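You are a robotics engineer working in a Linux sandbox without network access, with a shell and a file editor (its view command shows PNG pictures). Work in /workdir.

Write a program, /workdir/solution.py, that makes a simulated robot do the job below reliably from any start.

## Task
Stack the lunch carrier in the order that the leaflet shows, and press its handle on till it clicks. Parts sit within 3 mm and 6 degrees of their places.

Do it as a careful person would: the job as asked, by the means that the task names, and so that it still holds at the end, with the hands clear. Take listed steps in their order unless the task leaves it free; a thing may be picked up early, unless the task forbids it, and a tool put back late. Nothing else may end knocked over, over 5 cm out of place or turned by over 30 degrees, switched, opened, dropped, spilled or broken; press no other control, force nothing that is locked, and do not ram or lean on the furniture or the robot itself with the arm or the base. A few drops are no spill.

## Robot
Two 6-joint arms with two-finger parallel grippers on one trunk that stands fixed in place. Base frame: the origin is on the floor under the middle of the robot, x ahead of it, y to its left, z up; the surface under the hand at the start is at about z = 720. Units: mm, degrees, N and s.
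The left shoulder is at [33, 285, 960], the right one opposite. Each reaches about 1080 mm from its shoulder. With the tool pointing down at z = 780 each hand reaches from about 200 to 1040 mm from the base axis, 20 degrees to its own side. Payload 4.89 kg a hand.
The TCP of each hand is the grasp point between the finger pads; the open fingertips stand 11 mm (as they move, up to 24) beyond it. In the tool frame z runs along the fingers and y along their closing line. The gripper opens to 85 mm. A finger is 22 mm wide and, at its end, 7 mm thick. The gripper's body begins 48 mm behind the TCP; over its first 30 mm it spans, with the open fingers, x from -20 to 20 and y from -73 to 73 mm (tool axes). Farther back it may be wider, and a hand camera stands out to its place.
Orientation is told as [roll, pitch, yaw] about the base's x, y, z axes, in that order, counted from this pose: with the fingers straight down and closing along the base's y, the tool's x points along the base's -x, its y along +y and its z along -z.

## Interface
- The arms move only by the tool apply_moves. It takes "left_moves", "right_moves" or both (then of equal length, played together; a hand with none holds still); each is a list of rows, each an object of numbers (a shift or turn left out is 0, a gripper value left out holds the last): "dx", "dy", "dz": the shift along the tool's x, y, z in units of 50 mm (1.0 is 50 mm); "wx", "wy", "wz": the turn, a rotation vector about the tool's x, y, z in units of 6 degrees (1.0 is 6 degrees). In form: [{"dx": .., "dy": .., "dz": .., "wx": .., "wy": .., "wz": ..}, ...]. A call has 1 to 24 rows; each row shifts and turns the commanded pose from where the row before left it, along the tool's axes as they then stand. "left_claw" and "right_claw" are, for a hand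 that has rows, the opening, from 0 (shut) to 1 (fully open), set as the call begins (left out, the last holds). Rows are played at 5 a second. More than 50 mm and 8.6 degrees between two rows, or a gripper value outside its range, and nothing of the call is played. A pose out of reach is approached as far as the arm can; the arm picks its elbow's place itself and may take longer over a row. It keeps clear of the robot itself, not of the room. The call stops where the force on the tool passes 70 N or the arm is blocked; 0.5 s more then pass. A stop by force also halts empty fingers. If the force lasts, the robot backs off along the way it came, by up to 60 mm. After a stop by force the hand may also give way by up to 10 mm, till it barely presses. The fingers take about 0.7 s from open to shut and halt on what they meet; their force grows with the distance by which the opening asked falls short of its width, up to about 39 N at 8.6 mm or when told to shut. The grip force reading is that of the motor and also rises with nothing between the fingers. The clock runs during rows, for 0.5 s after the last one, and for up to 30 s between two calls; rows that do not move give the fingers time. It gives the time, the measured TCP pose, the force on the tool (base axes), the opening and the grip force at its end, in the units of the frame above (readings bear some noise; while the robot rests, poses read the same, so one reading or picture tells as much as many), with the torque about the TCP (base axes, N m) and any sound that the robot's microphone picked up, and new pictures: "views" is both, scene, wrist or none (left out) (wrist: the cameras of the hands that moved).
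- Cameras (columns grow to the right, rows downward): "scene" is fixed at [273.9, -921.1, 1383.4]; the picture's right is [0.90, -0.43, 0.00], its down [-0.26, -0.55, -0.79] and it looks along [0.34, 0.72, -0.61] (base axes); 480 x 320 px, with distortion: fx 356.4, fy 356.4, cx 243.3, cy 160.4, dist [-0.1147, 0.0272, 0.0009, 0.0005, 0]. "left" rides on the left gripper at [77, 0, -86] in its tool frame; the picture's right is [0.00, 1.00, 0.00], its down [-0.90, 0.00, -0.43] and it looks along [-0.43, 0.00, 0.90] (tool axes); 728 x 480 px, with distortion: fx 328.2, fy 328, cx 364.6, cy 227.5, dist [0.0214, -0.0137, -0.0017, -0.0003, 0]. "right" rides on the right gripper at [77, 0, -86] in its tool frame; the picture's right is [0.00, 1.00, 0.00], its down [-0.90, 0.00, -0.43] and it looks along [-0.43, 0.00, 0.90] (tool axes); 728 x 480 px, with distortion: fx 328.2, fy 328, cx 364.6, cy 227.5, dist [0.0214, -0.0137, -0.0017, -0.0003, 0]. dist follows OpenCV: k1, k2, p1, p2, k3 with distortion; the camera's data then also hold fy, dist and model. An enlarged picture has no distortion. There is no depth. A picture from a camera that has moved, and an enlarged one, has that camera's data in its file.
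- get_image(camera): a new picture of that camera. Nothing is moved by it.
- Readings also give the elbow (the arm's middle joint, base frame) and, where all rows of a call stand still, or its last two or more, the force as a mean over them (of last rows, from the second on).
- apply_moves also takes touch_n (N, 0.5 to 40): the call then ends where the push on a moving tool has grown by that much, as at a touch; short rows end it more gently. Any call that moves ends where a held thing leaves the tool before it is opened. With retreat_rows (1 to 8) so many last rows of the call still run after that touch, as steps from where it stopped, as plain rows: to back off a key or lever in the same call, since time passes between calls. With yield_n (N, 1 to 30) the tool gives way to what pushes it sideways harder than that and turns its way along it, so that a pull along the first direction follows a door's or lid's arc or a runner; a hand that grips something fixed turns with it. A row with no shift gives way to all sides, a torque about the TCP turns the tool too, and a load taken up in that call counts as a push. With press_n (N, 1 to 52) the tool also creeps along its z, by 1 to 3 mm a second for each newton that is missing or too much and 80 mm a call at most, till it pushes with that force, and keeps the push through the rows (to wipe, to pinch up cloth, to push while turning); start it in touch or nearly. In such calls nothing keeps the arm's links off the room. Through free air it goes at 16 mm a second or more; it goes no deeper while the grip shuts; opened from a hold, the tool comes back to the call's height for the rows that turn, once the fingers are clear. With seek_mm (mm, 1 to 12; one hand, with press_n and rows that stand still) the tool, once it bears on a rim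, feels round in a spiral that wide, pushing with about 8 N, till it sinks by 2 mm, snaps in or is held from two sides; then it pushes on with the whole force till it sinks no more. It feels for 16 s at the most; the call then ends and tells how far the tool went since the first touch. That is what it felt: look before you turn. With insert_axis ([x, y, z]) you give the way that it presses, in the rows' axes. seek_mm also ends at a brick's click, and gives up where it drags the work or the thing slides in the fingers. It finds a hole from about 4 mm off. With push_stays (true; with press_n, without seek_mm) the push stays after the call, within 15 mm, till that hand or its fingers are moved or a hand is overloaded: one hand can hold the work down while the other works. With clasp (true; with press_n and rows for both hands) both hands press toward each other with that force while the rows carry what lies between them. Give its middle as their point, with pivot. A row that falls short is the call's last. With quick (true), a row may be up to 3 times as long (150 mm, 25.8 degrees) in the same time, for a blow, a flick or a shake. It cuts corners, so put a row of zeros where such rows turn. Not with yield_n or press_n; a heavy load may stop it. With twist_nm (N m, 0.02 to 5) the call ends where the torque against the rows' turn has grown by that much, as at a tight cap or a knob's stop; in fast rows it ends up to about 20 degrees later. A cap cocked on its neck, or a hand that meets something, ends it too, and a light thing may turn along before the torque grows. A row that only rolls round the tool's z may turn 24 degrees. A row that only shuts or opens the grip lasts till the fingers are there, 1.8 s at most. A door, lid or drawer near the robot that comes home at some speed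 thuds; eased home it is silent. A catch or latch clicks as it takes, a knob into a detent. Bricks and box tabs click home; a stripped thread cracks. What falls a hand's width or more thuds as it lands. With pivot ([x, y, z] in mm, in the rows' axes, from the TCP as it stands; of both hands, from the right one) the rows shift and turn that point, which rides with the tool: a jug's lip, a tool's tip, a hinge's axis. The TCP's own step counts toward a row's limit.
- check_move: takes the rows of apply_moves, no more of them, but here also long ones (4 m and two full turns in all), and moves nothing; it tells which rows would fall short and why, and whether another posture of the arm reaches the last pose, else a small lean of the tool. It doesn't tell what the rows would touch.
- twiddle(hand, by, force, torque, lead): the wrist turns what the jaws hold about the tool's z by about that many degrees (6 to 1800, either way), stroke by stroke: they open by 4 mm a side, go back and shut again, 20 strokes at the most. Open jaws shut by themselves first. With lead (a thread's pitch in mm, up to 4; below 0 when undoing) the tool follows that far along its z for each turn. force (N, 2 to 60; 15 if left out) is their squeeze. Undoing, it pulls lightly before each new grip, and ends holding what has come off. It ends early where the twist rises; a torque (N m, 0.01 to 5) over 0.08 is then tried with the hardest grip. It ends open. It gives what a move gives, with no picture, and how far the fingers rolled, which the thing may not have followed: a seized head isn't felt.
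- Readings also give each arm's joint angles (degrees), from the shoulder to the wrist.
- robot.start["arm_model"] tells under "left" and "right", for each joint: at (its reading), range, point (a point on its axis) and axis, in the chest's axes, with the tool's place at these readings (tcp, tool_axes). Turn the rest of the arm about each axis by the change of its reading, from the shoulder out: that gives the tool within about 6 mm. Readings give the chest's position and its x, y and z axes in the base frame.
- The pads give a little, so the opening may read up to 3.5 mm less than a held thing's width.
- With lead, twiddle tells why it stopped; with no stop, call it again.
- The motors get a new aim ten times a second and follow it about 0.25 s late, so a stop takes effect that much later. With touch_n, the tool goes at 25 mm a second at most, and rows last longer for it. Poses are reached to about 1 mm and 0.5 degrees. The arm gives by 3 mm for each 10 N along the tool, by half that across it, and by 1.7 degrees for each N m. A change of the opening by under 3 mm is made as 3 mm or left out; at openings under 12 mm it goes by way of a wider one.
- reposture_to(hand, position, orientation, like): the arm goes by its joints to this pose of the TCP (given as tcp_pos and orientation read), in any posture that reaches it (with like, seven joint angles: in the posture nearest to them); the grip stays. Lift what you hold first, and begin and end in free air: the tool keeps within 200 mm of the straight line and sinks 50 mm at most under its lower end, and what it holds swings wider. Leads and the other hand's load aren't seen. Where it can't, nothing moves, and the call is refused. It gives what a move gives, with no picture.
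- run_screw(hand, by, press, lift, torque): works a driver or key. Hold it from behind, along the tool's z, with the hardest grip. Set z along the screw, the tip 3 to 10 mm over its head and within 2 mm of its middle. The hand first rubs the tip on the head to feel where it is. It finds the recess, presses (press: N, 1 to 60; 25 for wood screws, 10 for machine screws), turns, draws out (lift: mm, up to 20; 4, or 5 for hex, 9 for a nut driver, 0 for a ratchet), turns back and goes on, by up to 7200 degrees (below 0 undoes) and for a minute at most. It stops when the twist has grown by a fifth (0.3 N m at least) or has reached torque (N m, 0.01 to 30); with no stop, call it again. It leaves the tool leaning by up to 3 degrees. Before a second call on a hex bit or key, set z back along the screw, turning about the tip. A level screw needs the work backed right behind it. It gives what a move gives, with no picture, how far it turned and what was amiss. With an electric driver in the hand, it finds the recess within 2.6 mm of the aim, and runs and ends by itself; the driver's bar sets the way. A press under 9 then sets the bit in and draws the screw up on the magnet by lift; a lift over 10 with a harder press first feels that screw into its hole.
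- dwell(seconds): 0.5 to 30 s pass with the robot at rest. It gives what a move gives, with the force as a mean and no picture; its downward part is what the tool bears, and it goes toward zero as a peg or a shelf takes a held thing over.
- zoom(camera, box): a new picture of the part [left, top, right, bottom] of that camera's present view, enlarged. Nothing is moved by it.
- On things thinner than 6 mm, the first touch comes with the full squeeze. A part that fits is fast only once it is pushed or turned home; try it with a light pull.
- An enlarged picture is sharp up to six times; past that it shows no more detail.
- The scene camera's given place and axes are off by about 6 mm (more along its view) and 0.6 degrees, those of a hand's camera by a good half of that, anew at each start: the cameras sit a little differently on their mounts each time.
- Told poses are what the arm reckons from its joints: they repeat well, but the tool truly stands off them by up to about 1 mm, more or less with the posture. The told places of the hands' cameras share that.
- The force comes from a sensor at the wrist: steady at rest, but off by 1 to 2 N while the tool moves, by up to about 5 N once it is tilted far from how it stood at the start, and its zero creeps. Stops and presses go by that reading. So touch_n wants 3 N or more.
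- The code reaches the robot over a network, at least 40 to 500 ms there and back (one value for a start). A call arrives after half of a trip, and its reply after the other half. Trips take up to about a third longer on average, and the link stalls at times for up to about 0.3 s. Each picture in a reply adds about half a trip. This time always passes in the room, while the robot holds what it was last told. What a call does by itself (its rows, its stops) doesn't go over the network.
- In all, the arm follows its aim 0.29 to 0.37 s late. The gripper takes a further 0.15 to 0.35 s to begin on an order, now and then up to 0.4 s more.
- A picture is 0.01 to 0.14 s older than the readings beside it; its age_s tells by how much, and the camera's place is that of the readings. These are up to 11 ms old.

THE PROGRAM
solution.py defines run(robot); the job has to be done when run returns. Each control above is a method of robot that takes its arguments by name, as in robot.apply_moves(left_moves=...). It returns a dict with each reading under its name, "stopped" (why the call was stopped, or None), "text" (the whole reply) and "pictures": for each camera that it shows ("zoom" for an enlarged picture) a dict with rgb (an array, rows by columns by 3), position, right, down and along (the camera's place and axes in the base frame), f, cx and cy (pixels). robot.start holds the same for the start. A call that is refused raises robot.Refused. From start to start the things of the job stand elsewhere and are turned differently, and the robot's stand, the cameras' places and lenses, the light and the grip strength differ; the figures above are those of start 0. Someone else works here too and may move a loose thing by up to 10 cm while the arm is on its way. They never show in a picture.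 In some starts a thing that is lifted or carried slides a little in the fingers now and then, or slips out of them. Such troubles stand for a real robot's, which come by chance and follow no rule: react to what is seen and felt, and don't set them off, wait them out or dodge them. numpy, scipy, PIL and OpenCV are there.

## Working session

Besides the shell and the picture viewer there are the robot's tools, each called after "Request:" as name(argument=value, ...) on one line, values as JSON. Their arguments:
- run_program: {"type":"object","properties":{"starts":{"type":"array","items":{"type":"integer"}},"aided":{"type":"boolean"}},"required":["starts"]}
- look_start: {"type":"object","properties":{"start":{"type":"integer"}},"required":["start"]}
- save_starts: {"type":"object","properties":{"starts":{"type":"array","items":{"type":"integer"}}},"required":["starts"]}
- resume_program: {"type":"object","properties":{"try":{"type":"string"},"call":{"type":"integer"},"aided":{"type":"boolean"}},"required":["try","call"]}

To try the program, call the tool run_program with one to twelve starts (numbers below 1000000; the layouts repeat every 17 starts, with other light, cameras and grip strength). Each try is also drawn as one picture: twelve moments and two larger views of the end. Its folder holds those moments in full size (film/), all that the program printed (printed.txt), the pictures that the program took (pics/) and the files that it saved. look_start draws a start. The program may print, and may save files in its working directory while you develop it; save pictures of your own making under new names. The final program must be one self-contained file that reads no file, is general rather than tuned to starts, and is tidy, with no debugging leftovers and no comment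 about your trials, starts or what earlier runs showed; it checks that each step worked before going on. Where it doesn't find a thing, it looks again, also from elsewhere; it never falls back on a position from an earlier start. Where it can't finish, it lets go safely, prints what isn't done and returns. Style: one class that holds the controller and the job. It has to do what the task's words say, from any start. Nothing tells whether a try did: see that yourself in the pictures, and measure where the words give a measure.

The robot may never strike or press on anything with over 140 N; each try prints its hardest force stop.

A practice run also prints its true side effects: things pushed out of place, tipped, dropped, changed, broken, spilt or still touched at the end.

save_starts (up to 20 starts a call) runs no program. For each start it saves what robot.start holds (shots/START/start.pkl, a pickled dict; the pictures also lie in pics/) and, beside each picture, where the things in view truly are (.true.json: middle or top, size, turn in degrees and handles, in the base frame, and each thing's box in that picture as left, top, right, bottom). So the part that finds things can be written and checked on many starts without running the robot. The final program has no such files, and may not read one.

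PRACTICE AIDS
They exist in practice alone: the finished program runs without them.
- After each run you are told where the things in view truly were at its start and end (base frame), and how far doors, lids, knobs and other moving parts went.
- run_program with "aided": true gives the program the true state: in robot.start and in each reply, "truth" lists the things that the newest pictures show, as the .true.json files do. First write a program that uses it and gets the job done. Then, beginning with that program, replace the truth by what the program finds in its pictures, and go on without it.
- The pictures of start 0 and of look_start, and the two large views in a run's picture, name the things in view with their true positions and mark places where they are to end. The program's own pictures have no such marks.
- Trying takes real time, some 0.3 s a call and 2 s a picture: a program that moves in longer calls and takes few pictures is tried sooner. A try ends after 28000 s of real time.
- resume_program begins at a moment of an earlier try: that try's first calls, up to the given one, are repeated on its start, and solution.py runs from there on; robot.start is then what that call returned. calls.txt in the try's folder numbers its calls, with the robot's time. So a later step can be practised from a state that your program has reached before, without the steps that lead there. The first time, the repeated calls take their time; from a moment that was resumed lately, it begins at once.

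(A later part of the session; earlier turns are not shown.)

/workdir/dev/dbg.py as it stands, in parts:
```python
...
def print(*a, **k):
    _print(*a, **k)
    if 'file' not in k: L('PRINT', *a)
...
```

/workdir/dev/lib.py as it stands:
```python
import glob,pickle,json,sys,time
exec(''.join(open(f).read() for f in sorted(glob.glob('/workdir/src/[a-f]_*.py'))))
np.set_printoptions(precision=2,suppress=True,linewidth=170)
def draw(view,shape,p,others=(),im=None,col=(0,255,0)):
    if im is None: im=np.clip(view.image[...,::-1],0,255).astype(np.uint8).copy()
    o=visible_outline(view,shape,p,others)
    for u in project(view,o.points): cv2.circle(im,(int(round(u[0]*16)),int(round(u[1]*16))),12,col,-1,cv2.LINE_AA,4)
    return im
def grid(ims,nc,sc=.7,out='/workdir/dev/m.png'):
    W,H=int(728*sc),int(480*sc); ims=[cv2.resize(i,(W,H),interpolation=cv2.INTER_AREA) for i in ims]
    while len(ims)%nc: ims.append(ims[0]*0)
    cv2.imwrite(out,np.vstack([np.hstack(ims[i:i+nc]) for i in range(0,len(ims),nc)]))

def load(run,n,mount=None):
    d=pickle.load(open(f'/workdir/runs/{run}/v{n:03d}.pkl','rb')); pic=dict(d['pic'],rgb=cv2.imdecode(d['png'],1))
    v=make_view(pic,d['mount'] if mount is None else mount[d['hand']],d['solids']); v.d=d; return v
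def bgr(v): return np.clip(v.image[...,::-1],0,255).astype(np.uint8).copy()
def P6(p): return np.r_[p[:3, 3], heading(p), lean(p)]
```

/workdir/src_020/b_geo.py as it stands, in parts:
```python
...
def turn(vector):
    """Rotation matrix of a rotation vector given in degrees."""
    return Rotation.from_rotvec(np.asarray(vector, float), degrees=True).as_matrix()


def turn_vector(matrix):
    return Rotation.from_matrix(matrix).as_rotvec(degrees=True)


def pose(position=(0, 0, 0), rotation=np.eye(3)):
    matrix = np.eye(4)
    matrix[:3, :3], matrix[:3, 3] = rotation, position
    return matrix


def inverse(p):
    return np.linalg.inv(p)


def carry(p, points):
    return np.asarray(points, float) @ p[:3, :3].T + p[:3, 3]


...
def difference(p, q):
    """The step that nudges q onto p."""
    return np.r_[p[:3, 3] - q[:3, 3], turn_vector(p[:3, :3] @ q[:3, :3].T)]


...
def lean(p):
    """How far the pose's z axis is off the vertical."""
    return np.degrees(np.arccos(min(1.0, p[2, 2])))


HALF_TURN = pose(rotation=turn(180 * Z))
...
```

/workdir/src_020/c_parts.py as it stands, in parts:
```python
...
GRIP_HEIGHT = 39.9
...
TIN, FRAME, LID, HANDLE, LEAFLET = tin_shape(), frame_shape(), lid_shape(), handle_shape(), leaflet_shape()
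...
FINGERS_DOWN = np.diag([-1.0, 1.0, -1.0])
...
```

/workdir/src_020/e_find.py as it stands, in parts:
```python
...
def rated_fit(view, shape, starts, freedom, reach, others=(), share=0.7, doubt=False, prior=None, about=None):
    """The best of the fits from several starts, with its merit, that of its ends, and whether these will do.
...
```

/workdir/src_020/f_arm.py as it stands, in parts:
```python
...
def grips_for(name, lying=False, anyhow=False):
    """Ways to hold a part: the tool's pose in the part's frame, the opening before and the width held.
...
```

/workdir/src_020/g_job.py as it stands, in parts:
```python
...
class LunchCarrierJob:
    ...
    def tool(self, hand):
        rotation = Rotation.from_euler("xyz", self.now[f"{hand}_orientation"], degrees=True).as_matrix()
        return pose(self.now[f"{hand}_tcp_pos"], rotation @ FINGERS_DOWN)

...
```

```bash
cd /workdir; cat > dev/q23.py <<'EOF'
exec(open('/workdir/dev/lib.py').read())
run='020_start65'; ims=[]
for n in (74,75,76,77):
    v=load(run,n); d=v.d; name,off=d['load']['right']; p=d['tool']@off
    ims.append(draw(v,HANDLE,p))
grid(ims,2,1.0)
EOF
python dev/q23.py; sed -n 330,358p runs/020_start65/log.txt | cut -c1-220; sed -n 385,470p runs/020_start65/log.txt | cut -c1-200 | grep -v take_stock; cat runs/020_start65/printed.txt
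```

```text
VIEW 69 left t=552.9 by look_at approach
    fit confirm ['handle'] merit 0.74 d [ 2.02  1.07 -0.56  0.05  0.02 -0.08] at [ 594.68   65.31  735.67 -147.4    99.95] turn 0.52
  t=557.4 l feel_towards/<genexpr>/line n=12 [561.2, 50.4, 775.5] [-9.9, 0.0, 32.9] err 0.6 0.32 F [-0.4, 1.0, 1.2] w 14.1 {'touch_n': 4}  
VIEW 70 left t=557.4 by look_at approach
    fit confirm ['handle'] merit 0.73 d [-0.14 -0.08  1.71 -0.02  0.01  0.24] at [ 594.53   65.24  737.94 -147.17  100.01] turn 0.53
  t=560.9 l feel_towards/<genexpr>/line n=7 [562.4, 50.9, 751.0] [-9.9, 0.0, 32.9] err 1.5 0.12 F [-1.1, 0.5, 0.5] w 14.1 {'touch_n': 4}  
VIEW 71 left t=560.9 by look_at approach
    fit confirm ['handle'] merit 0.67 d [ 0.04  0.22  1.17 -0.01  0.06  0.25] at [ 594.56   65.46  737.4  -146.91   99.98] turn 0.47
  t=564.1 l take/grasp/set_fingers n=3 [562.4, 50.9, 751.0] [-9.9, 0.0, 32.9] err 1.1 0.09 F [-1.2, 0.7, 0.7] w 4.1 {'left_claw': 0.0}  
  t=566.0 l take/rise/line n=4 [561.7, 50.9, 800.5] [-9.9, 0.1, 32.9] err 0.2 0.12 F [-0.9, 0.9, -0.3] w 4.1   
  t=579.1 l fetch/hand_over/travel n=48 [458.4, 22.2, 803.2] [45.2, 0.3, -155.3] err 1.0 0.26 F [-2.3, 0.5, 0.3] w 4.1   
VIEW 72 left t=579.1 by hand_over fetch
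    fit measure_load ['handle'] merit 0.49 d [-0.41 -2.01 -1.24 -0.03 -0.42  0.04] at [429.49  -0.45 788.71  24.91  44.68] turn 0.71
  t=585.9 r fetch/hand_over/travel n=18 [464.8, -79.3, 876.2] [44.8, -0.6, 24.7] err 0.5 0.23 F [0.5, 0.1, 0.0] w 40.0 {'right_claw': 0.47058823529411764}  
VIEW 73 right t=585.9 by hand_over fetch
    fit measure_load ['handle'] merit 0.74 d [ 1.1  -2.03 -2.   -0.17 -2.64  2.42] at [430.6   -4.06 787.59  27.25  43.43] turn 0.62
  t=589.9 r fetch/hand_over/settle n=3 [465.1, -80.1, 875.3] [43.3, -3.0, 27.2] err 0.5 0.18 F [0.7, 0.8, -0.1] w 40.0   
  t=592.8 r feel_towards/<genexpr>/line n=9 [454.9, -57.4, 850.2] [43.3, -2.9, 27.2] err 0.6 0.08 F [1.0, 0.1, 0.2] w 40.0 {'touch_n': 4}  
  t=595.7 r feel_towards/<genexpr>/line n=9 [445.0, -35.9, 824.9] [43.3, -2.9, 27.2] err 0.4 0.10 F [0.7, -0.5, -0.1] w 40.0 {'touch_n': 4}  
  t=598.0 r hand_over/grasp/set_fingers n=3 [445.1, -36.2, 824.6] [43.3, -2.9, 27.2] err 0.3 0.07 F [0.8, -1.0, 0.2] w 18.9 {'right_claw': 0.0}  
  t=600.1 l hand_over/release/set_fingers n=3 [458.4, 21.3, 803.1] [45.3, 0.2, -155.4] err 1.0 0.29 F [-2.0, 1.0, 1.1] w 14.1 {'left_claw': 0.16470588235294117}  
  t=602.4 l fetch/hand_over/line n=6 [437.1, 66.8, 852.0] [45.3, 0.3, -155.4] err 0.3 0.25 F [-1.2, -0.1, 0.2] w 14.1   
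  t=608.3 l hand_over/park/travel n=24 [430.8, 519.4, 1060.4] [0.2, 0.1, 0.2] err 1.1 0.30 F [-0.5, 0.8, 0.1] w 14.1   
  t=616.4 r put_on/hover/travel n=28 [584.5, -252.7, 987.4] [-0.1, 0.0, 90.0] err 0.6 0.27 F [-0.1, -0.1, -0.3] w 18.9   
VIEW 74 right t=616.4 by line_up hover
    fit measure_load ['handle'] merit 0.63 d [-1.57 -1.37  3.17 -4.43  2.18 -0.08] at [ 581.94 -253.16  939.25   90.01    5.  ] turn 0.66
    fit measure_carrier carrier merit 0.86 d [-0.9  -0.63  0.33  0.    0.    0.06] at [ 583.25 -253.88  720.33   90.32    0.  ] turn 0.63
    straps sup 0.00 n 0 radial -0.00 at [ 583.25 -253.88  720.33   90.32    0.  ]
  t=620.4 r hover/line_up/settle n=3 [583.4, -256.4, 984.6] [-2.1, -4.5, 90.5] err 0.7 0.14 F [0.1, 0.5, -0.2] w 18.9   
    fit confirm carrier merit 0.82 d [ 0.32 -0.56 -0.48  0.01  0.03  0.17] at [ 583.42 -253.73  719.52   90.67    0.04] turn 0.62
  IDENT handle [ 680.66 -516.54  736.35 -122.84  100.  ] 0.59 ([663.0, -505.0, 732.0], -122.0, 100)
  cpu 0.3
  t=663.4 r find/go_to_see/travel n=10 [657.0, -499.3, 1009.1] [0.0, 7.8, -52.9] err 0.7 0.20 F [0.9, 0.0, 0.5] w 0.0   
VIEW 79 right t=663.4 by find fetch
    fit confirm ['handle'] merit 0.79 d [1.79 0.06 1.26 0.01 0.01 1.07] at [ 682.46 -516.48  737.49 -121.78   99.99] turn 0.54
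  t=669.1 r take/approach/travel n=18 [658.7, -544.0, 821.5] [-10.0, -0.1, 58.4] err 0.3 0.20 F [0.2, -0.6, 0.5] w 14.1 {'right_claw': 0.16470588235294117}  
VIEW 80 right t=669.1 by look_at approach
    fit confirm ['handle'] merit 0.79 d [ 0.91 -0.24  0.07 -0.01  0.02 -0.33] at [ 683.37 -516.72  736.3  -122.11   99.99] turn 0.57
  t=673.6 r feel_towards/<genexpr>/line n=12 [658.8, -543.9, 775.2] [-10.0, -0.1, 57.8] err 0.5 0.14 F [0.4, -0.2, 0.1] w 14.1 {'touch_n': 4}  
VIEW 81 right t=673.6 by look_at approach
    fit confirm ['handle'] merit 0.78 d [-0.03  0.4   0.26 -0.04 -0.06  0.15] at [ 683.33 -516.32  736.49 -121.96  100.08] turn 0.64
  t=677.0 r feel_towards/<genexpr>/line n=7 [659.2, -544.3, 750.4] [-10.0, -0.1, 57.8] err 0.6 0.26 F [0.3, -0.1, 0.6] w 14.1 {'touch_n': 4}  
VIEW 82 right t=677.0 by look_at approach
    fit confirm ['handle'] merit 0.70 d [-0.06  0.07  0.79 -0.01 -0.03 -0.15] at [ 683.29 -516.27  737.02 -122.11  100.03] turn 0.58
  t=680.1 r take/grasp/set_fingers n=3 [659.3, -544.3, 750.4] [-10.0, -0.1, 57.8] err 0.4 0.20 F [0.5, -0.2, 0.8] w 4.1 {'right_claw': 0.0}  
  t=682.0 r take/rise/line n=4 [658.7, -544.0, 800.3] [-10.0, 0.0, 57.8] err 0.6 0.14 F [-0.3, -0.1, -1.0] w 4.1   
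  t=693.5 r fetch/hand_over/travel n=43 [392.4, -98.5, 802.5] [45.0, 0.2, -0.1] err 1.3 0.18 F [-0.4, 0.4, -0.5] w 4.1   
VIEW 83 right t=693.5 by hand_over fetch
    fit measure_load ['handle'] merit 0.46 d [-1.44 -3.95  3.37  1.58 -3.77 -3.55] at [427.07 -94.57 793.34 176.36  43.44] turn 0.68
  t=699.9 l fetch/hand_over/travel n=17 [429.1, -4.1, 875.4] [-44.9, 0.2, 0.0] err 1.0 0.13 F [-2.4, 0.8, 1.3] w 40.0 {'left_claw': 0.47058823529411764}  
VIEW 84 left t=699.9 by hand_over fetch
    fit measure_load ['handle'] merit 0.69 d [-0.29  0.26 -0.68 -0.22  0.15 -0.15] at [428.55 -90.36 789.59 179.87  45.25] turn 0.69
  t=703.6 l fetch/hand_over/settle n=2 [430.1, -3.8, 874.1] [-44.9, 0.2, 0.0] err 1.3 0.40 F [-2.5, 1.2, 2.3] w 40.0   
  t=706.5 l feel_towards/<genexpr>/line n=9 [429.8, -28.7, 849.8] [-44.9, 0.2, 0.0] err 0.9 0.35 F [-2.0, 1.4, 2.1] w 40.0 {'touch_n': 4}  
  t=709.4 l feel_towards/<genexpr>/line n=9 [430.0, -53.7, 824.9] [-45.3, 0.4, 0.0] err 1.4 0.15 F [-2.2, 1.8, 2.4] w 40.0 {'touch_n': 4}  
  t=711.9 l hand_over/grasp/set_fingers n=3 [429.9, -53.8, 825.1] [-45.3, 0.4, 0.0] err 0.8 0.12 F [-2.2, 1.3, 3.2] w 18.9 {'left_claw': 0.0}  
  t=713.8 r hand_over/release/set_fingers n=3 [392.3, -98.3, 802.3] [44.9, 0.2, -0.1] err 1.0 0.18 F [-0.1, -0.1, 0.2] w 14.1 {'right_claw': 0.16470588235294117}  
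  t=716.1 r fetch/hand_over/line n=6 [392.4, -148.3, 852.2] [45.0, 0.2, -0.1] err 1.0 0.10 F [-0.3, 0.4, -0.1] w 14.1   
  t=720.1 r hand_over/park/travel n=14 [430.9, -520.1, 1060.8] [0.0, 0.0, 0.0] err 1.2 0.00 F [0.7, 0.8, 0.0] w 14.1   
  t=731.7 l put_on/hover/travel n=45 [584.6, -254.7, 986.2] [-0.1, -0.2, -89.2] err 1.0 0.17 F [-0.7, 1.3, 0.4] w 18.9   
VIEW 85 left t=731.7 by line_up hover
    fit measure_load ['handle'] merit 0.70 d [ 1.11 -0.25 -0.25  0.62 -0.19  0.07] at [ 584.43 -253.5   935.11   90.74    0.58] turn 0.67
    fit measure_carrier carrier merit 0.82 d [ 0.55  1.29  1.18 -0.    0.    0.04] at [ 583.96 -252.44  721.18   90.7     0.  ] turn 0.57
    straps sup 0.00 n 0 radial 0.00 at [ 583.96 -252.44  721.18   90.7     0.  ]
  t=735.4 l hover/line_up/settle n=2 [583.9, -252.5, 986.7] [-0.3, -0.6, -89.2] err 0.7 0.09 F [-1.1, 0.4, -0.2] w 18.9   
  t=738.0 l install/put_on/settle n=7 [529.0, -253.1, 986.8] [-0.3, -0.6, -89.2] err 0.7 0.06 F [-0.7, 0.7, -0.1] w 18.9   
VIEW 86 left t=738.0 by line_up put_on
    fit measure_load ['handle'] merit 0.71 d [ 0.02 -0.01  0.17 -0.1   0.12  0.09] at [ 528.71 -252.22  935.79   90.84    0.17] turn 0.69
    fit measure_carrier carrier merit 0.81 d [ 0.02 -1.56  0.47 -0.   -0.   -0.2 ] at [ 583.99 -253.99  720.47   90.51    0.  ] turn 0.65
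    straps sup 0.44 n 60 radial 0.07 at [ 583.99 -253.92  720.47   90.51    0.  ]
  t=742.9 l put_on/line_up/settle n=7 [583.6, -254.0, 986.3] [-0.3, -0.5, -89.2] err 0.8 0.36 F [-0.5, 1.0, 0.5] w 18.9   
  t=744.6 l feel_towards/<genexpr>/line n=3 [583.5, -254.4, 976.9] [-0.3, -0.5, -89.2] err 0.3 0.27 F [-0.8, 1.2, 0.8] w 18.9 {'touch_n': 4}  
  t=747.8 l feel_towards/<genexpr>/line n=10 [583.7, -254.3, 963.4] [0.0, -0.3, -89.5] err 0.8 0.33 F [1.8, 0.8, 2.0] w 18.9 {'touch_n': 3.5}  
  t=750.4 l feel_towards/<genexpr>/line n=13 [583.9, -254.9, 957.2] [-0.3, -0.5, -89.2] err 9.3 0.25 F [1.7, 1.4, 2.2] w 18.9 {'touch_n': 4} stopped in row 8 (left hand): the force on the tool changed
  t=752.5 l put_on/release/set_fingers n=3 [583.7, -254.9, 957.1] [-0.2, -0.6, -89.2] err 0.2 0.14 F [-0.9, 1.6, 1.9] w 40.3 {'left_claw': 0.47058823529411764}  
  t=754.5 l put_on/rise/line n=4 [583.4, -254.6, 1011.1] [-0.2, -0.6, -89.2] err 0.5 0.11 F [-0.1, 1.2, 0.9] w 40.3   
  t=761.8 l make_way/park/travel n=25 [429.4, 520.4, 1059.9] [0.0, -0.1, 0.1] err 0.7 0.14 F [-0.1, 0.3, 1.7] w 40.3   
  t=765.4 r is_seated/go_to_see/travel n=12 [600.5, -248.6, 1103.9] [-0.2, 8.0, 17.4] err 0.7 0.25 F [1.4, 0.3, 0.5] w 14.1   
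VIEW 87 right t=765.4 by is_seated install
    fit is_seated ['handle'] merit 0.67 d [-0.08 -0.08 -0.34 -0.11  0.43 -0.13] at [ 583.91 -253.99  903.66   90.37    0.44] turn 0.54
  t=770.1 r press_home/approach/travel n=13 [584.0, -253.9, 1025.7] [0.0, -0.1, 90.6] err 0.8 0.14 F [0.1, 0.3, 0.2] w 40.0 {'right_claw': 0.47058823529411764}  
VIEW 88 right t=770.1 by look_at approach
    fit confirm ['handle'] merit 0.86 d [ 0.12  1.27  1.03 -0.   -0.01 -0.06] at [ 584.1  -252.65  905.03   90.44    0.01] turn 0.76
  t=773.7 r feel_towards/<genexpr>/line n=9 [583.8, -253.0, 991.3] [0.0, -0.1, 90.5] err 0.6 0.12 F [0.4, -0.1, 0.8] w 40.0 {'touch_n': 4}  
VIEW 89 right t=773.7 by look_at approach
    fit confirm ['handle'] merit 0.79 d [-0.36 -1.13  1.36  0.02  0.02 -0.02] at [ 583.74 -253.78  906.39   90.42    0.02] turn 0.65
  t=776.9 r install/press_home/set_fingers n=3 [583.8, -253.0, 991.3] [0.0, -0.1, 90.5] err 0.4 0.09 F [0.6, -0.1, 1.1] w 0.0 {'right_claw': 0.0}  
  t=780.4 r feel_towards/<genexpr>/line n=14 [584.2, -253.7, 979.0] [0.0, -0.1, 90.5] err 7.7 0.11 F [0.3, 0.0, 1.6] w 0.0 {'touch_n': 4} stopped in row 12 (right hand): the force on the tool changed 
  t=783.1 r attempt/install/press_home n=8 [584.6, -253.9, 978.5] [-0.4, -0.1, 90.5] err 0.7 0.40 F [0.0, 0.3, 13.6] w 0.0 {'press_n': 15}  
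  t=785.8 r attempt/install/press_home n=8 [584.9, -253.7, 977.3] [-0.6, -0.1, 90.5] err 1.7 0.50 F [-2.3, 0.6, 29.5] w 0.0 {'press_n': 30}  snap
  t=787.3 r press_home/rise/line n=2 [583.7, -254.1, 979.5] [-0.2, 0.2, 90.5] err 15.0 0.30 F [0.0, -0.7, 0.4] w 0.0   
  t=789.0 r install/press_home/settle n=3 [584.1, -254.1, 993.1] [0.1, -0.3, 90.5] err 0.9 0.30 F [0.1, 0.4, 0.1] w 0.0   
  t=791.3 r install/press_home/set_fingers n=3 [584.1, -254.1, 993.1] [0.1, -0.3, 90.5] err 0.7 0.23 F [0.1, 0.3, 0.4] w 40.0 {'right_claw': 0.47058823529411764}  
VIEW 90 right t=791.3 by press_home install
    fit confirm ['handle'] merit 0.76 d [ 0.66 -0.02 -1.06 -0.01 -0.05 -0.04] at [ 584.4  -253.81  905.33   90.38    0.05] turn 0.59
  t=795.6 r feel_towards/<genexpr>/line n=10 [583.9, -253.6, 956.6] [0.1, -0.3, 90.5] err 0.6 0.35 F [0.3, -0.4, 0.5] w 40.0 {'touch_n': 4}  
  t=797.9 r press_home/grasp/set_fingers n=3 [584.3, -253.5, 956.8] [0.0, -0.3, 90.1] err 0.5 0.38 F [2.6, -0.3, 1.3] w 18.9 {'right_claw': 0.0}  
  t=799.7 r feel_towards/<genexpr>/line n=7 [584.9, -253.7, 956.7] [0.1, -0.3, 90.1] err 6.6 0.43 F [1.5, -0.5, 0.4] w 18.9 {'touch_n': 4.5} stopped in row 4 (right hand): the force on the tool change
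  t=801.2 r install/press_home/settle n=2 [584.0, -253.8, 956.8] [0.0, -0.3, 90.5] err 0.7 0.32 F [1.9, 1.0, 0.5] w 18.9   
  t=803.5 r press_home/release/set_fingers n=3 [583.3, -254.0, 956.8] [-0.2, 0.2, 90.5] err 1.1 0.34 F [0.5, 0.0, -0.4] w 40.3 {'right_claw': 0.47058823529411764}  
  t=805.6 r press_home/rise/line n=5 [583.5, -254.0, 1026.4] [-0.3, 0.2, 90.5] err 0.6 0.31 F [-0.8, -0.2, 0.6] w 40.3   
PRINT Done: red, blue, yellow, lid, handle are stacked, and the handle holds.
  t=809.8 r attempt/park/travel n=15 [429.7, -520.3, 1061.8] [-0.3, 0.2, 0.1] err 1.8 0.37 F [0.7, 0.2, 0.1] w 40.3   
CPU total 86.764595632
Trouble: the blue slipped out of the right hand.
Trouble: the blue slipped out of the right hand.
Trouble: the handle slipped out of the right hand.
Trouble: the handle cannot be made out in the right hand.
Trouble: the handle slipped out of the right hand.
Done: red, blue, yellow, lid, handle are stacked, and the handle holds.
```

View /workdir/dev/m.png

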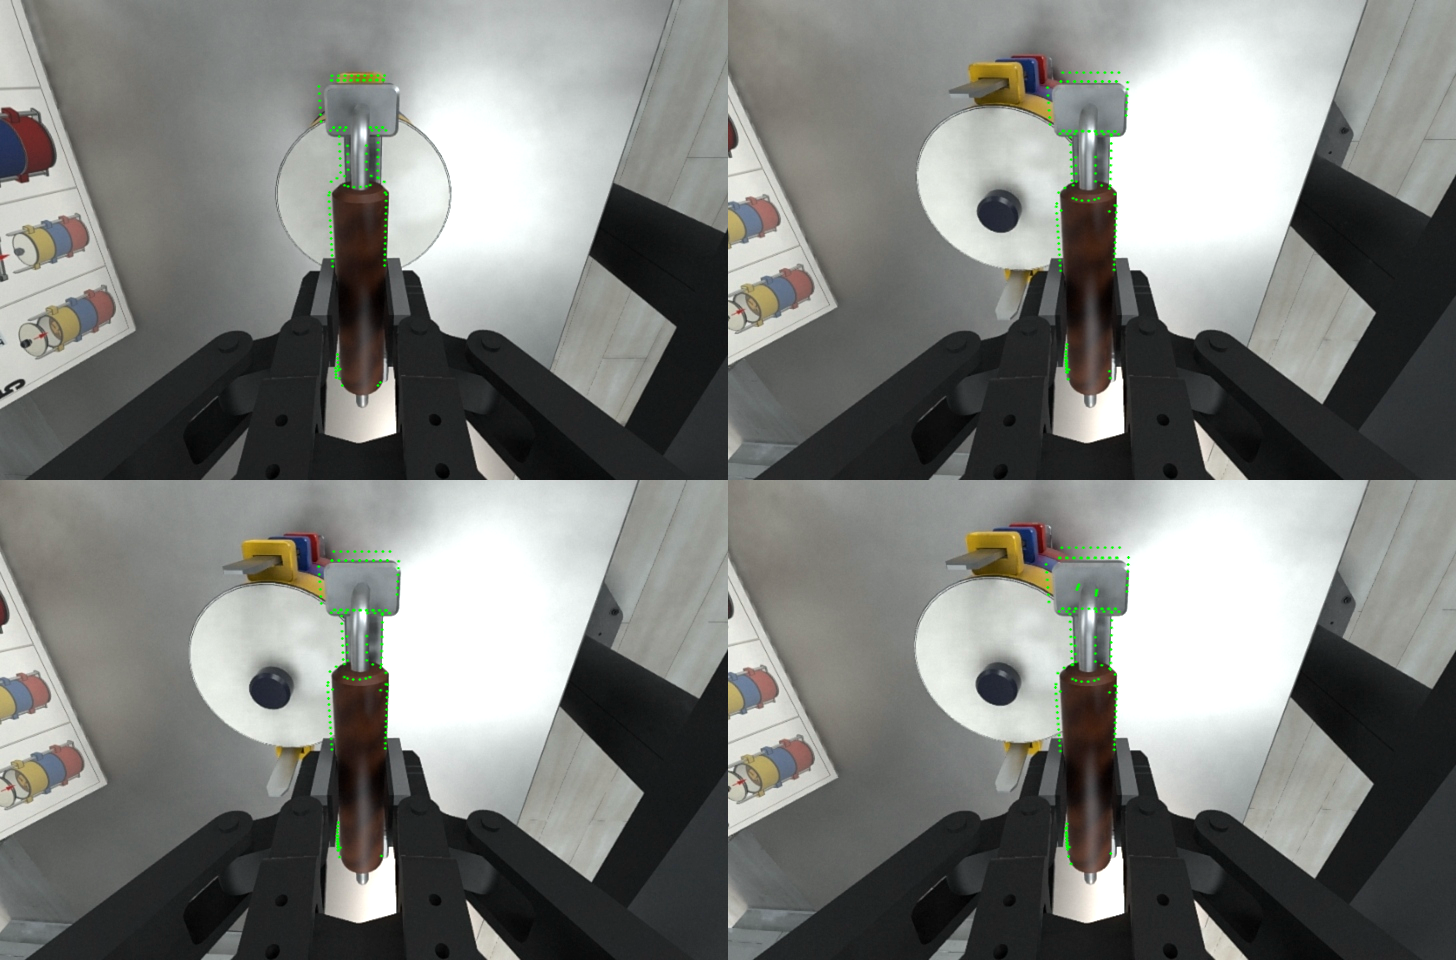

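```bash
cd /workdir; cat > dev/q24.py <<'EOF'
exec(open('/workdir/dev/lib.py').read())
run='020_start65'; ims=[]
for n in (74,75,76,77):
    v=load(run,n); d=v.d; name,off=d['load']['right']; tool=v.told@inverse(load(run,n).told)@d['tool']
    T=[t for t in d['truth'] if 'handle' in t['name']]; print(n,T)
    pinch,play=tool@pose(11*Z),(6,0.7,6,3,6,0.5)
    starts=[pinch @ pose([along, 0, out], turn([roll, swing, 0])) @ pose(-11 * Z) @ off for along, swing, roll, out in product((0, -6, 6), (0, -8, 8), (0, -6, 6), (0, 7))]
    res=[rated_fit(v,HANDLE,[s],play,6.0,prior=starts[0],about=pinch) for s in starts]
    res.sort(key=lambda r:-r.merit); seen=[]
    for r in res:
        if any(np.linalg.norm(difference(r.pose,q))<1 for q in seen): continue
        seen.append(r.pose); e=inverse(tool)@r.pose
        if len(seen)<7: print('   %.2f rank %.2f ends %.2f sup %.2f'%(r.merit,r.rank,r.ends,r.support),difference(r.pose,starts[0]),carry(r.pose,25*Z),'lean %.1f'%lean(r.pose), e[:3,3],turn_vector(e[:3,:3]@FINGERS_DOWN))
    ims.append(draw(v,HANDLE,res[0].pose))
grid(ims,2,1.0)
EOF
python dev/q24.py; cat dev/q14.py
```

```text
74 [{'name': 'lunch carrier handle', 'centre': [584.0, -251.0, 960.0], 'size': [150.0, 27.0, 50.0], 'yaw': -90.0, 'tilt': 1, 'foot_top_z': [935.0, 985.0]}]
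   0.61 rank 0.48 ends 0.73 sup 0.64 [-1.92  2.93  9.26  4.71  1.2   0.12] [ 582.96 -251.88  970.45] lean 4.8 [-2.84  2.12 41.86] [-1.26 -4.64 -0.11]
   0.56 rank 0.45 ends 0.71 sup 0.54 [-2.42  2.23  8.07  2.59  0.56  0.09] [ 582.18 -251.65  969.33] lean 2.6 [-2.14  2.62 43.04] [-0.62 -2.52 -0.08]
   0.56 rank 0.48 ends 0.56 sup 0.53 [-2.46 -0.35  2.81 -4.38  2.88  0.14] [ 583.15 -251.19  963.99] lean 5.3 [ 0.44  2.67 48.3 ] [-2.93  4.46 -0.14]
   0.52 rank 0.45 ends 0.53 sup 0.53 [-2.11 -0.46  2.02 -4.74  2.51  0.3 ] [ 583.34 -251.15  963.2 ] lean 5.4 [ 0.55  2.32 49.09] [-2.57  4.81 -0.3 ]
   0.52 rank 0.36 ends 0.67 sup 0.59 [-2.37  2.78 11.45  5.32  0.72  0.11] [ 582.3  -252.29  972.62] lean 5.3 [-2.69  2.57 39.67] [-0.78 -5.24 -0.1 ]
   0.50 rank 0.33 ends 0.67 sup 0.50 [-2.49  2.82 11.5   5.49  2.28  0.02] [ 582.86 -252.33  972.65] lean 5.9 [-2.73  2.69 39.62] [-2.34 -5.42 -0.01]
75 [{'name': 'lunch carrier handle', 'centre': [528.0, -253.0, 955.0], 'size': [150.0, 27.0, 50.0], 'yaw': -90.0, 'tilt': 4, 'foot_top_z': [924.0, 986.0]}]
   0.57 rank 0.45 ends 0.72 sup 0.53 [-0.65  3.42  4.54  7.43 -1.32  0.29] [ 526.71 -254.41  963.38] lean 7.5 [-2.31  2.25 43.66] [-0.89 -2.92 -0.13]
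   0.55 rank 0.43 ends 0.70 sup 0.53 [-0.69  3.38  5.58  7.77 -1.31  0.22] [ 526.67 -254.58  964.4 ] lean 7.9 [-2.36  2.25 42.63] [-0.89 -3.26 -0.06]
   0.54 rank 0.52 ends 0.50 sup 0.48 [-0.38  0.88 -0.68 -0.54 -0.05 -0.02] [ 527.52 -253.48  958.38] lean 0.5 [ 0.63  2.19 48.67] [-2.19  5.04  0.09]
   0.53 rank 0.45 ends 0.36 sup 0.54 [ 0.09  3.32 -3.02  5.03 -0.99  0.25] [ 527.59 -253.46  955.94] lean 5.1 [-1.61  1.79 51.22] [-1.23 -0.53 -0.13]
   0.48 rank 0.44 ends 0.42 sup 0.49 [-0.91  0.7   2.2   0.66  1.2   0.7 ] [ 527.54 -254.17  961.25] lean 1.5 [ 0.58  2.61 45.77] [-3.46  3.82 -0.56]
   0.47 rank 0.44 ends 0.42 sup 0.48 [-0.31  0.73  1.95  0.61  0.34  0.66] [ 527.77 -254.13  961.  ] lean 0.8 [ 0.58  2.01 46.05] [-2.6   3.88 -0.55]
76 [{'name': 'lunch carrier handle', 'centre': [528.0, -253.0, 957.0], 'size': [150.0, 27.0, 50.0], 'yaw': -89.0, 'tilt': 3, 'foot_top_z': [928.0, 986.0]}]
   0.55 rank 0.46 ends 0.55 sup 0.54 [-0.9   2.94  3.22  6.52 -0.84  0.33] [ 526.66 -253.86  963.21] lean 6.3 [-1.7   2.41 45.65] [-1.12 -1.75 -0.12]
   0.55 rank 0.44 ends 0.69 sup 0.54 [-1.12  2.62  6.49  6.54 -1.15  0.24] [ 526.3  -254.19  966.48] lean 6.4 [-1.64  2.52 42.36] [-0.8  -1.77 -0.05]
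   0.55 rank 0.45 ends 0.31 sup 0.57 [-0.83  3.67 -3.91  6.49  0.18  0.47] [ 527.17 -253.11  956.08] lean 6.2 [-1.87  2.58 52.82] [-2.14 -1.74 -0.22]
   0.55 rank 0.45 ends 0.63 sup 0.53 [-0.98  2.79  4.64  6.4  -1.    0.28] [ 526.5  -253.96  964.64] lean 6.2 [-1.66  2.45 44.22] [-0.96 -1.63 -0.08]
   0.54 rank 0.50 ends 0.48 sup 0.46 [-1.29 -0.21  0.04 -2.17  0.77  0.15] [ 526.96 -253.23  960.16] lean 2.6 [ 1.68  2.96 48.56] [-2.84  6.91 -0.02]
   0.53 rank 0.50 ends 0.48 sup 0.46 [-1.15 -0.04  1.25 -1.46  0.69  0.09] [ 527.06 -253.36  961.38] lean 1.9 [ 1.42  2.78 47.37] [-2.75  6.2   0.05]
77 [{'name': 'lunch carrier handle', 'centre': [528.0, -252.0, 956.0], 'size': [150.0, 27.0, 50.0], 'yaw': -89.0, 'tilt': 5, 'foot_top_z': [926.0, 987.0]}]
   0.55 rank 0.43 ends 0.51 sup 0.49 [-0.35  4.4   1.89  7.88 -1.17  0.2 ] [ 526.73 -252.45  962.02] lean 8.0 [-1.85  2.21 45.96] [-1.17 -1.73 -0.15]
   0.53 rank 0.42 ends 0.41 sup 0.55 [-0.48  4.41  1.32  7.58 -0.39  0.32] [ 526.94 -252.3   961.47] lean 7.6 [-1.81  2.37 46.52] [-1.96 -1.44 -0.23]
   0.52 rank 0.39 ends 0.60 sup 0.52 [-0.49  4.22  4.08  8.28 -1.52  0.13] [ 526.44 -252.8   964.18] lean 8.4 [-1.92  2.28 43.76] [-0.83 -2.13 -0.09]
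   0.44 rank 0.42 ends 0.36 sup 0.45 [-0.31  1.3  -0.59 -0.47  0.45  0.33] [ 527.48 -251.91  959.77] lean 0.9 [ 1.49  2.29 48.09] [-2.88  6.6  -0.31]
   0.42 rank 0.37 ends 0.31 sup 0.42 [-1.55  1.72  2.83  1.54  1.72  0.91] [ 526.79 -252.36  963.17] lean 2.6 [ 0.69  3.4  44.7 ] [-4.16  4.57 -0.79]
   0.38 rank 0.35 ends 0.30 sup 0.46 [-0.21  1.17 -1.59 -1.05  0.38  0.43] [ 527.54 -251.78  958.77] lean 1.2 [ 1.73  2.23 49.08] [-2.83  7.19 -0.43]
# replay of the line-up perception against the truth; usage: q14.py 'old=>new' ...
import glob,pickle,json,sys,time,re,os
from multiprocessing import Pool
src=''.join(open(f).read() for f in sorted(glob.glob('/workdir/src/[a-z]_*.py')))
for a in sys.argv[1:]:
    if '=>' in a:
        o,n=a.split('=>'); assert o in src,o; src=src.replace(o,n)
exec(src); np.set_printoptions(precision=2,suppress=True,linewidth=170)
def load(run,n,mount=None):
    d=pickle.load(open(f'/workdir/runs/{run}/v{n:03d}.pkl','rb')); pic=dict(d['pic'],rgb=cv2.imdecode(d['png'],1))
    v=make_view(pic,d['mount'] if mount is None else mount[d['hand']],d['solids']); v.d=d; return v
def one(run):
    L=open(f'/workdir/runs/{run}/log.txt').read(); S={'left':[],'right':[]}; out=[]
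    for n,h in re.findall(r'VIEW (\d+) (\w+) t=\S+ by look_at calibrate',L):
        if h!='right': continue
        v=load(run,int(n))
        name=min(('red','yellow','blue'),key=lambda k: np.linalg.norm(project(v,carry(v.d['things'][k],50*Z))-v.size/2) if k in v.d['things'] else 1e9)
        r=rated_fit(v,TIN,[shifted(v.d['things'][name],v.camera[:3,:3]@s) for s in product((0,-12,12),repeat=3)],(15,15,15,3,3,5),9.0)
        if r.good: S[h].append(r)
    M={'right':solve_mount(S['right'])[0]}
    prev=None
    for n,who in re.findall(r'VIEW (\d+) right t=\S+ by line_up (\w+)',L):
        v=load(run,int(n),M); d=v.d; name,off=d['load']['right']; tool=d['tool']
        J=LunchCarrierJob.__new__(LunchCarrierJob); J.things=dict(d['things']); J.shapes=dict(SHAPES,frame=carrier_shape(d['stacked'])); J.tool=lambda h:tool
        if "-h" in sys.argv and name!="handle": continue
        if who=='put_on' and prev: off,J.things['frame']=prev
        J.load={'left':None,'right':Record(name=name,offset=off)}
        v.hand,v.tool='right',tool; v.of_load=Record(**vars(v))
        ok=J.measure_load(v,'right'); v.solids=v.of_load.solids+J.load_solids('right'); m=J.measure_carrier(v).ends
        prev=J.load['right'].offset,J.things['frame']
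        T={t['name'].split()[0 if 'tin' in t['name'] else -1]:t for t in d['truth']}
        if who!='put_on' or name not in T or 'frame' not in T: continue
        p=tool@J.load['right'].offset; f=J.things['frame']; R=tool[:3,:3]
        eh=(carry(p,{'lid':16,'handle':25}.get(name,27.4)*Z)-T[name]['centre'])@R; ef=(f[:3,3]+99*Z-T['frame']['centre'])@R
        out.append((run,int(n),'tin' if name in HUES else name,np.r_[eh,ef[:2],eh[:2]-ef[:2],0 if name=='lid' else wrapped(heading(p)-T[name]['yaw']-heading(f)+T['frame']['yaw'],180),lean(p)-T[name]['tilt'],ok,m]))
    return out
runs=[d.split('/')[-1] for d in sorted(glob.glob("/workdir/runs/01[358]_*")) if '013_start22' not in d]
res=sum(Pool(2).map(one,runs),[])
print('      load xyz, frame xy, rel xy, yaw, lean, ok, merit')
for k in (("handle",) if "-h" in sys.argv else ("tin","lid","handle")):
    a=np.array([r[3] for r in res if r[2]==k]); print(k,len(a),'mean',a.mean(0),'\n        std',a.std(0),'rms rel',np.sqrt((a[:,5:7]**2).mean(0)))
if '-v' in sys.argv:
    for r in res:
        if r[2]=='handle': print(r[0],r[1],r[3])
```

View /workdir/dev/m.png

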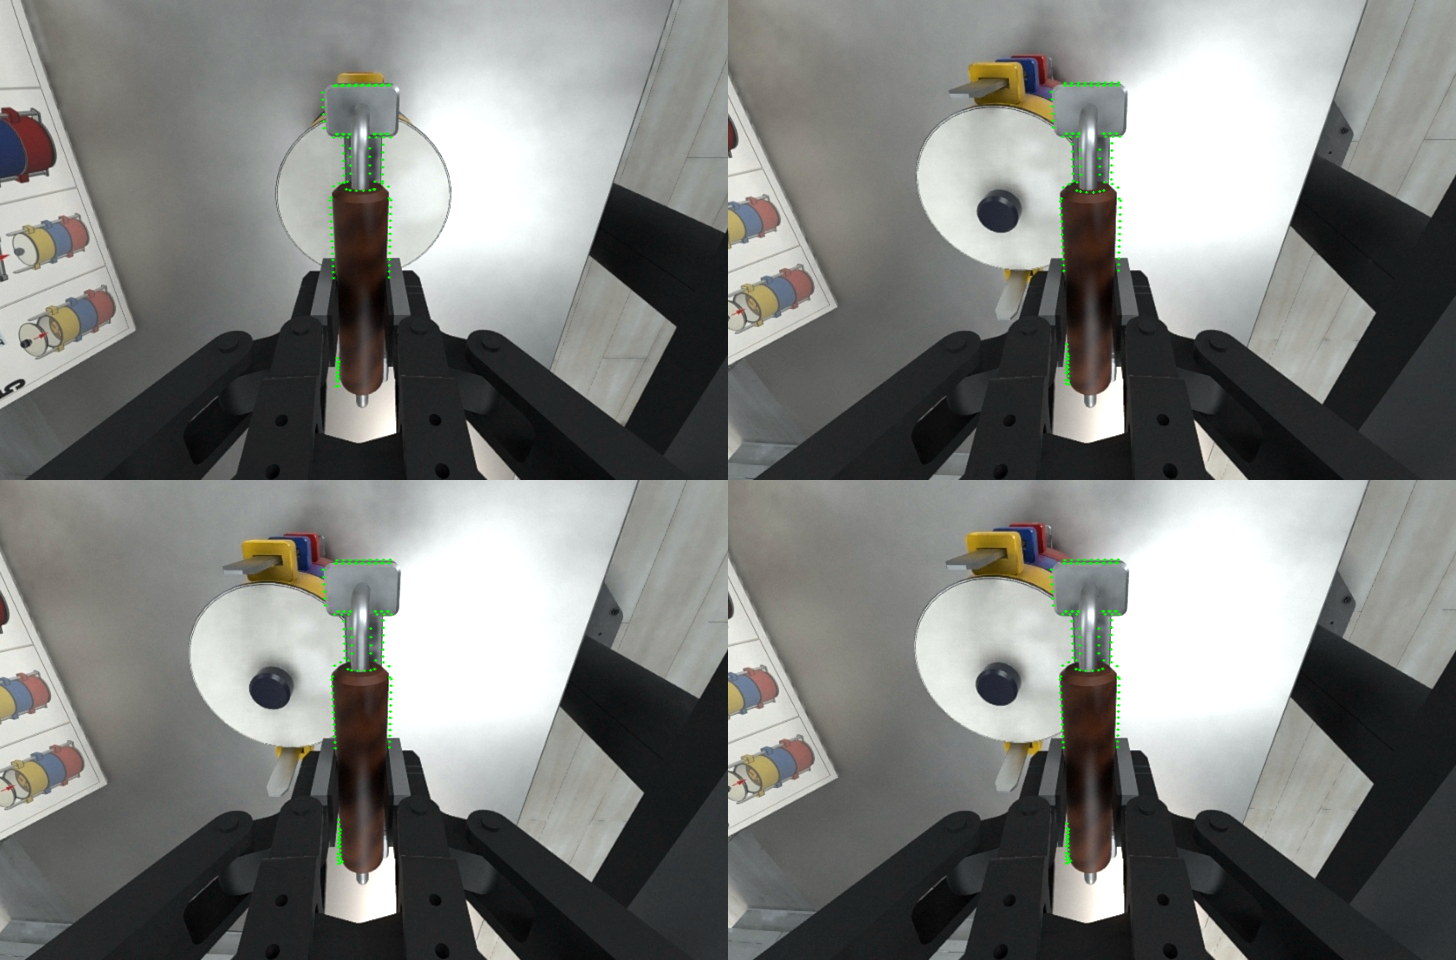

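```bash
cd /workdir; grep MOUNT runs/020_start65/log.txt; grep -h MOUNT runs/020_*/log.txt; cat > dev/q25.py <<'EOF'
exec(open('/workdir/dev/lib.py').read())
run='020_start65'; ims=[]
for n in (74,75):
    v=load(run,n); d=v.d; name,off=d['load']['right']; tool=d['tool']
    pinch,play=tool@pose(11*Z),(6,0.7,6,3,6,0.5)
    nominal=tool@inverse(grips_for('handle')[0].tool)
    if (inverse(nominal)@tool@off)[0,0]<0: nominal=nominal@HALF_TURN
    print('prior vs nominal',difference(inverse(pinch)@tool@off@pose(GRIP_HEIGHT*Z),inverse(pinch)@nominal@pose(GRIP_HEIGHT*Z)))
    starts=[pinch @ pose([along, 0, out], turn([roll, swing, 0])) @ pose(-11 * Z) @ inverse(tool)@nominal for along, swing, roll, out in product((0, -2,2,-4,4), (0, -2, 2), (0, -3, 3), (0,-2,2,4))]
    res=[rated_fit(v,HANDLE,[s],(3,2,3,3,3,1),2.5,about=pinch) for s in starts]
    res.sort(key=lambda r:-r.merit); seen=[]
    for r in res:
        if any(np.linalg.norm(difference(r.pose,q))<1 for q in seen): continue
        seen.append(r.pose)
        if len(seen)<7: print('   %.2f ends %.2f sup %.2f'%(r.merit,r.ends,r.support),carry(r.pose,25*Z),'lean %.1f'%lean(r.pose), difference(inverse(pinch)@r.pose@pose(GRIP_HEIGHT*Z),inverse(pinch)@nominal@pose(GRIP_HEIGHT*Z)))
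    im=draw(v,HANDLE,res[0].pose); ims.append(cv2.resize(im[50:420,280:450],None,fx=2.6,fy=2.6,interpolation=cv2.INTER_CUBIC))
    ims.append(cv2.resize(bgr(v)[50:420,280:450],None,fx=2.6,fy=2.6,interpolation=cv2.INTER_CUBIC))
cv2.imwrite('dev/m.png',np.hstack(ims))
EOF
python dev/q25.py
```

```text
MOUNT [ 1.5   2.93 -4.57  0.29 -0.04  0.32] dis 0.44 5
MOUNT [4.02 0.21 8.66 0.29 0.   0.23] dis 0.85 5
MOUNT [-1.23 -0.98  7.77  0.18 -0.08 -0.24] dis 0.81 5
MOUNT [ 3.11  0.59  3.22  0.45 -0.62  0.02] dis 1.15 5
MOUNT [  3.21   5.16 -10.11   0.2    0.13   0.07] dis 0.61 5
MOUNT [ 1.4   1.76 -1.17  0.49  0.03  0.11] dis 1.17 5
MOUNT [-2.09  1.18  5.62 -0.01 -0.31 -0.22] dis 0.50 5
MOUNT [ 2.95  1.93  2.51 -0.   -0.27  0.2 ] dis 0.87 5
MOUNT [-1.64 -0.36  2.24  0.16 -0.13 -0.14] dis 0.38 5
MOUNT [-1.56 -1.84  0.72 -0.03 -0.04 -0.35] dis 0.81 5
MOUNT [ 5.53  1.67  8.61  0.3  -0.13 -0.07] dis 0.46 5
MOUNT [ 1.02 -0.99  9.91  0.88  0.02  0.22] dis 0.81 5
MOUNT [ 4.2   2.88 -4.27  0.17 -0.34 -0.06] dis 0.72 5
MOUNT [ 1.23 -0.55 -1.62 -0.43 -0.13  0.19] dis 1.46 5
MOUNT [ 1.33  2.57 -2.35  0.38 -0.13  0.25] dis 0.51 5
MOUNT [ 1.09  2.09 -3.99  0.54 -0.27  0.17] dis 0.79 5
MOUNT [ 1.5   2.93 -4.57  0.29 -0.04  0.32] dis 0.44 5
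MOUNT [4.02 0.21 8.66 0.29 0.   0.23] dis 0.85 5
MOUNT [ 1.3  -0.03 -0.59  0.23 -0.04 -0.11] dis 0.45 5
MOUNT [ 0.01  0.1   3.61  0.19 -0.15  0.34] dis 0.63 5
MOUNT [-1.02  0.31  1.92  0.44  0.18  0.41] dis 0.64 5
MOUNT [-2.66  3.16  4.78  0.2   0.09  0.07] dis 1.13 5
MOUNT [ 1.57  5.38 -2.81 -0.2  -0.11  0.09] dis 0.54 5
MOUNT [-2.02  3.55  6.54  0.4   0.35 -0.13] dis 0.98 5
MOUNT [0.56 0.22 0.76 0.74 0.2  0.  ] dis 0.36 5
MOUNT [-0.56  3.09  3.73  0.5   0.05  0.06] dis 0.89 5
prior vs nominal [ 0.03  0.18  0.22 -0.06  0.07  0.01]
   0.72 ends 0.78 sup 0.62 [ 582.95 -251.16  965.11] lean 1.4 [-1.39  1.24 -3.6  -1.33 -0.58 -0.12]
   0.71 ends 0.66 sup 0.61 [ 583.05 -249.91  959.39] lean 1.4 [-2.81  1.12  2.11 -1.47  0.05 -0.14]
   0.71 ends 0.60 sup 0.61 [ 583.03 -250.    959.43] lean 2.0 [-2.35  1.12  2.08 -1.55 -1.36 -0.17]
   0.69 ends 0.67 sup 0.59 [ 582.98 -250.03  960.46] lean 1.5 [-2.46  1.2   1.04 -1.41 -0.82 -0.2 ]
   0.67 ends 0.76 sup 0.54 [ 582.72 -251.32  966.21] lean 1.6 [-1.    1.59 -4.7  -0.88 -1.44 -0.12]
   0.67 ends 0.55 sup 0.59 [ 583.02 -249.82  958.14] lean 1.9 [-3.2   1.14  3.36 -1.51  1.2  -0.13]
prior vs nominal [-1.67  0.22 -2.8  -2.24  4.5   0.08]
   0.67 ends 0.74 sup 0.58 [ 527.39 -253.44  959.48] lean 5.4 [-1.48  1.04 -3.21 -1.07 -0.81 -0.12]
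   0.66 ends 0.70 sup 0.55 [ 527.37 -253.23  958.52] lean 4.9 [-1.76  1.13 -2.24 -0.94 -0.22 -0.09]
   0.65 ends 0.62 sup 0.52 [ 527.25 -253.46  957.85] lean 6.4 [-1.07  1.27 -1.58 -0.95 -1.82 -0.25]
   0.65 ends 0.77 sup 0.54 [ 527.01 -253.83  961.11] lean 6.2 [-1.02  1.36 -4.87 -1.04 -1.57 -0.14]
   0.64 ends 0.72 sup 0.54 [ 527.03 -253.85  960.5 ] lean 6.9 [-0.75  1.41 -4.26 -0.9  -2.34 -0.21]
   0.63 ends 0.67 sup 0.54 [ 527.1  -253.75  959.36] lean 6.9 [-0.78  1.38 -3.11 -0.89 -2.27 -0.26]
```

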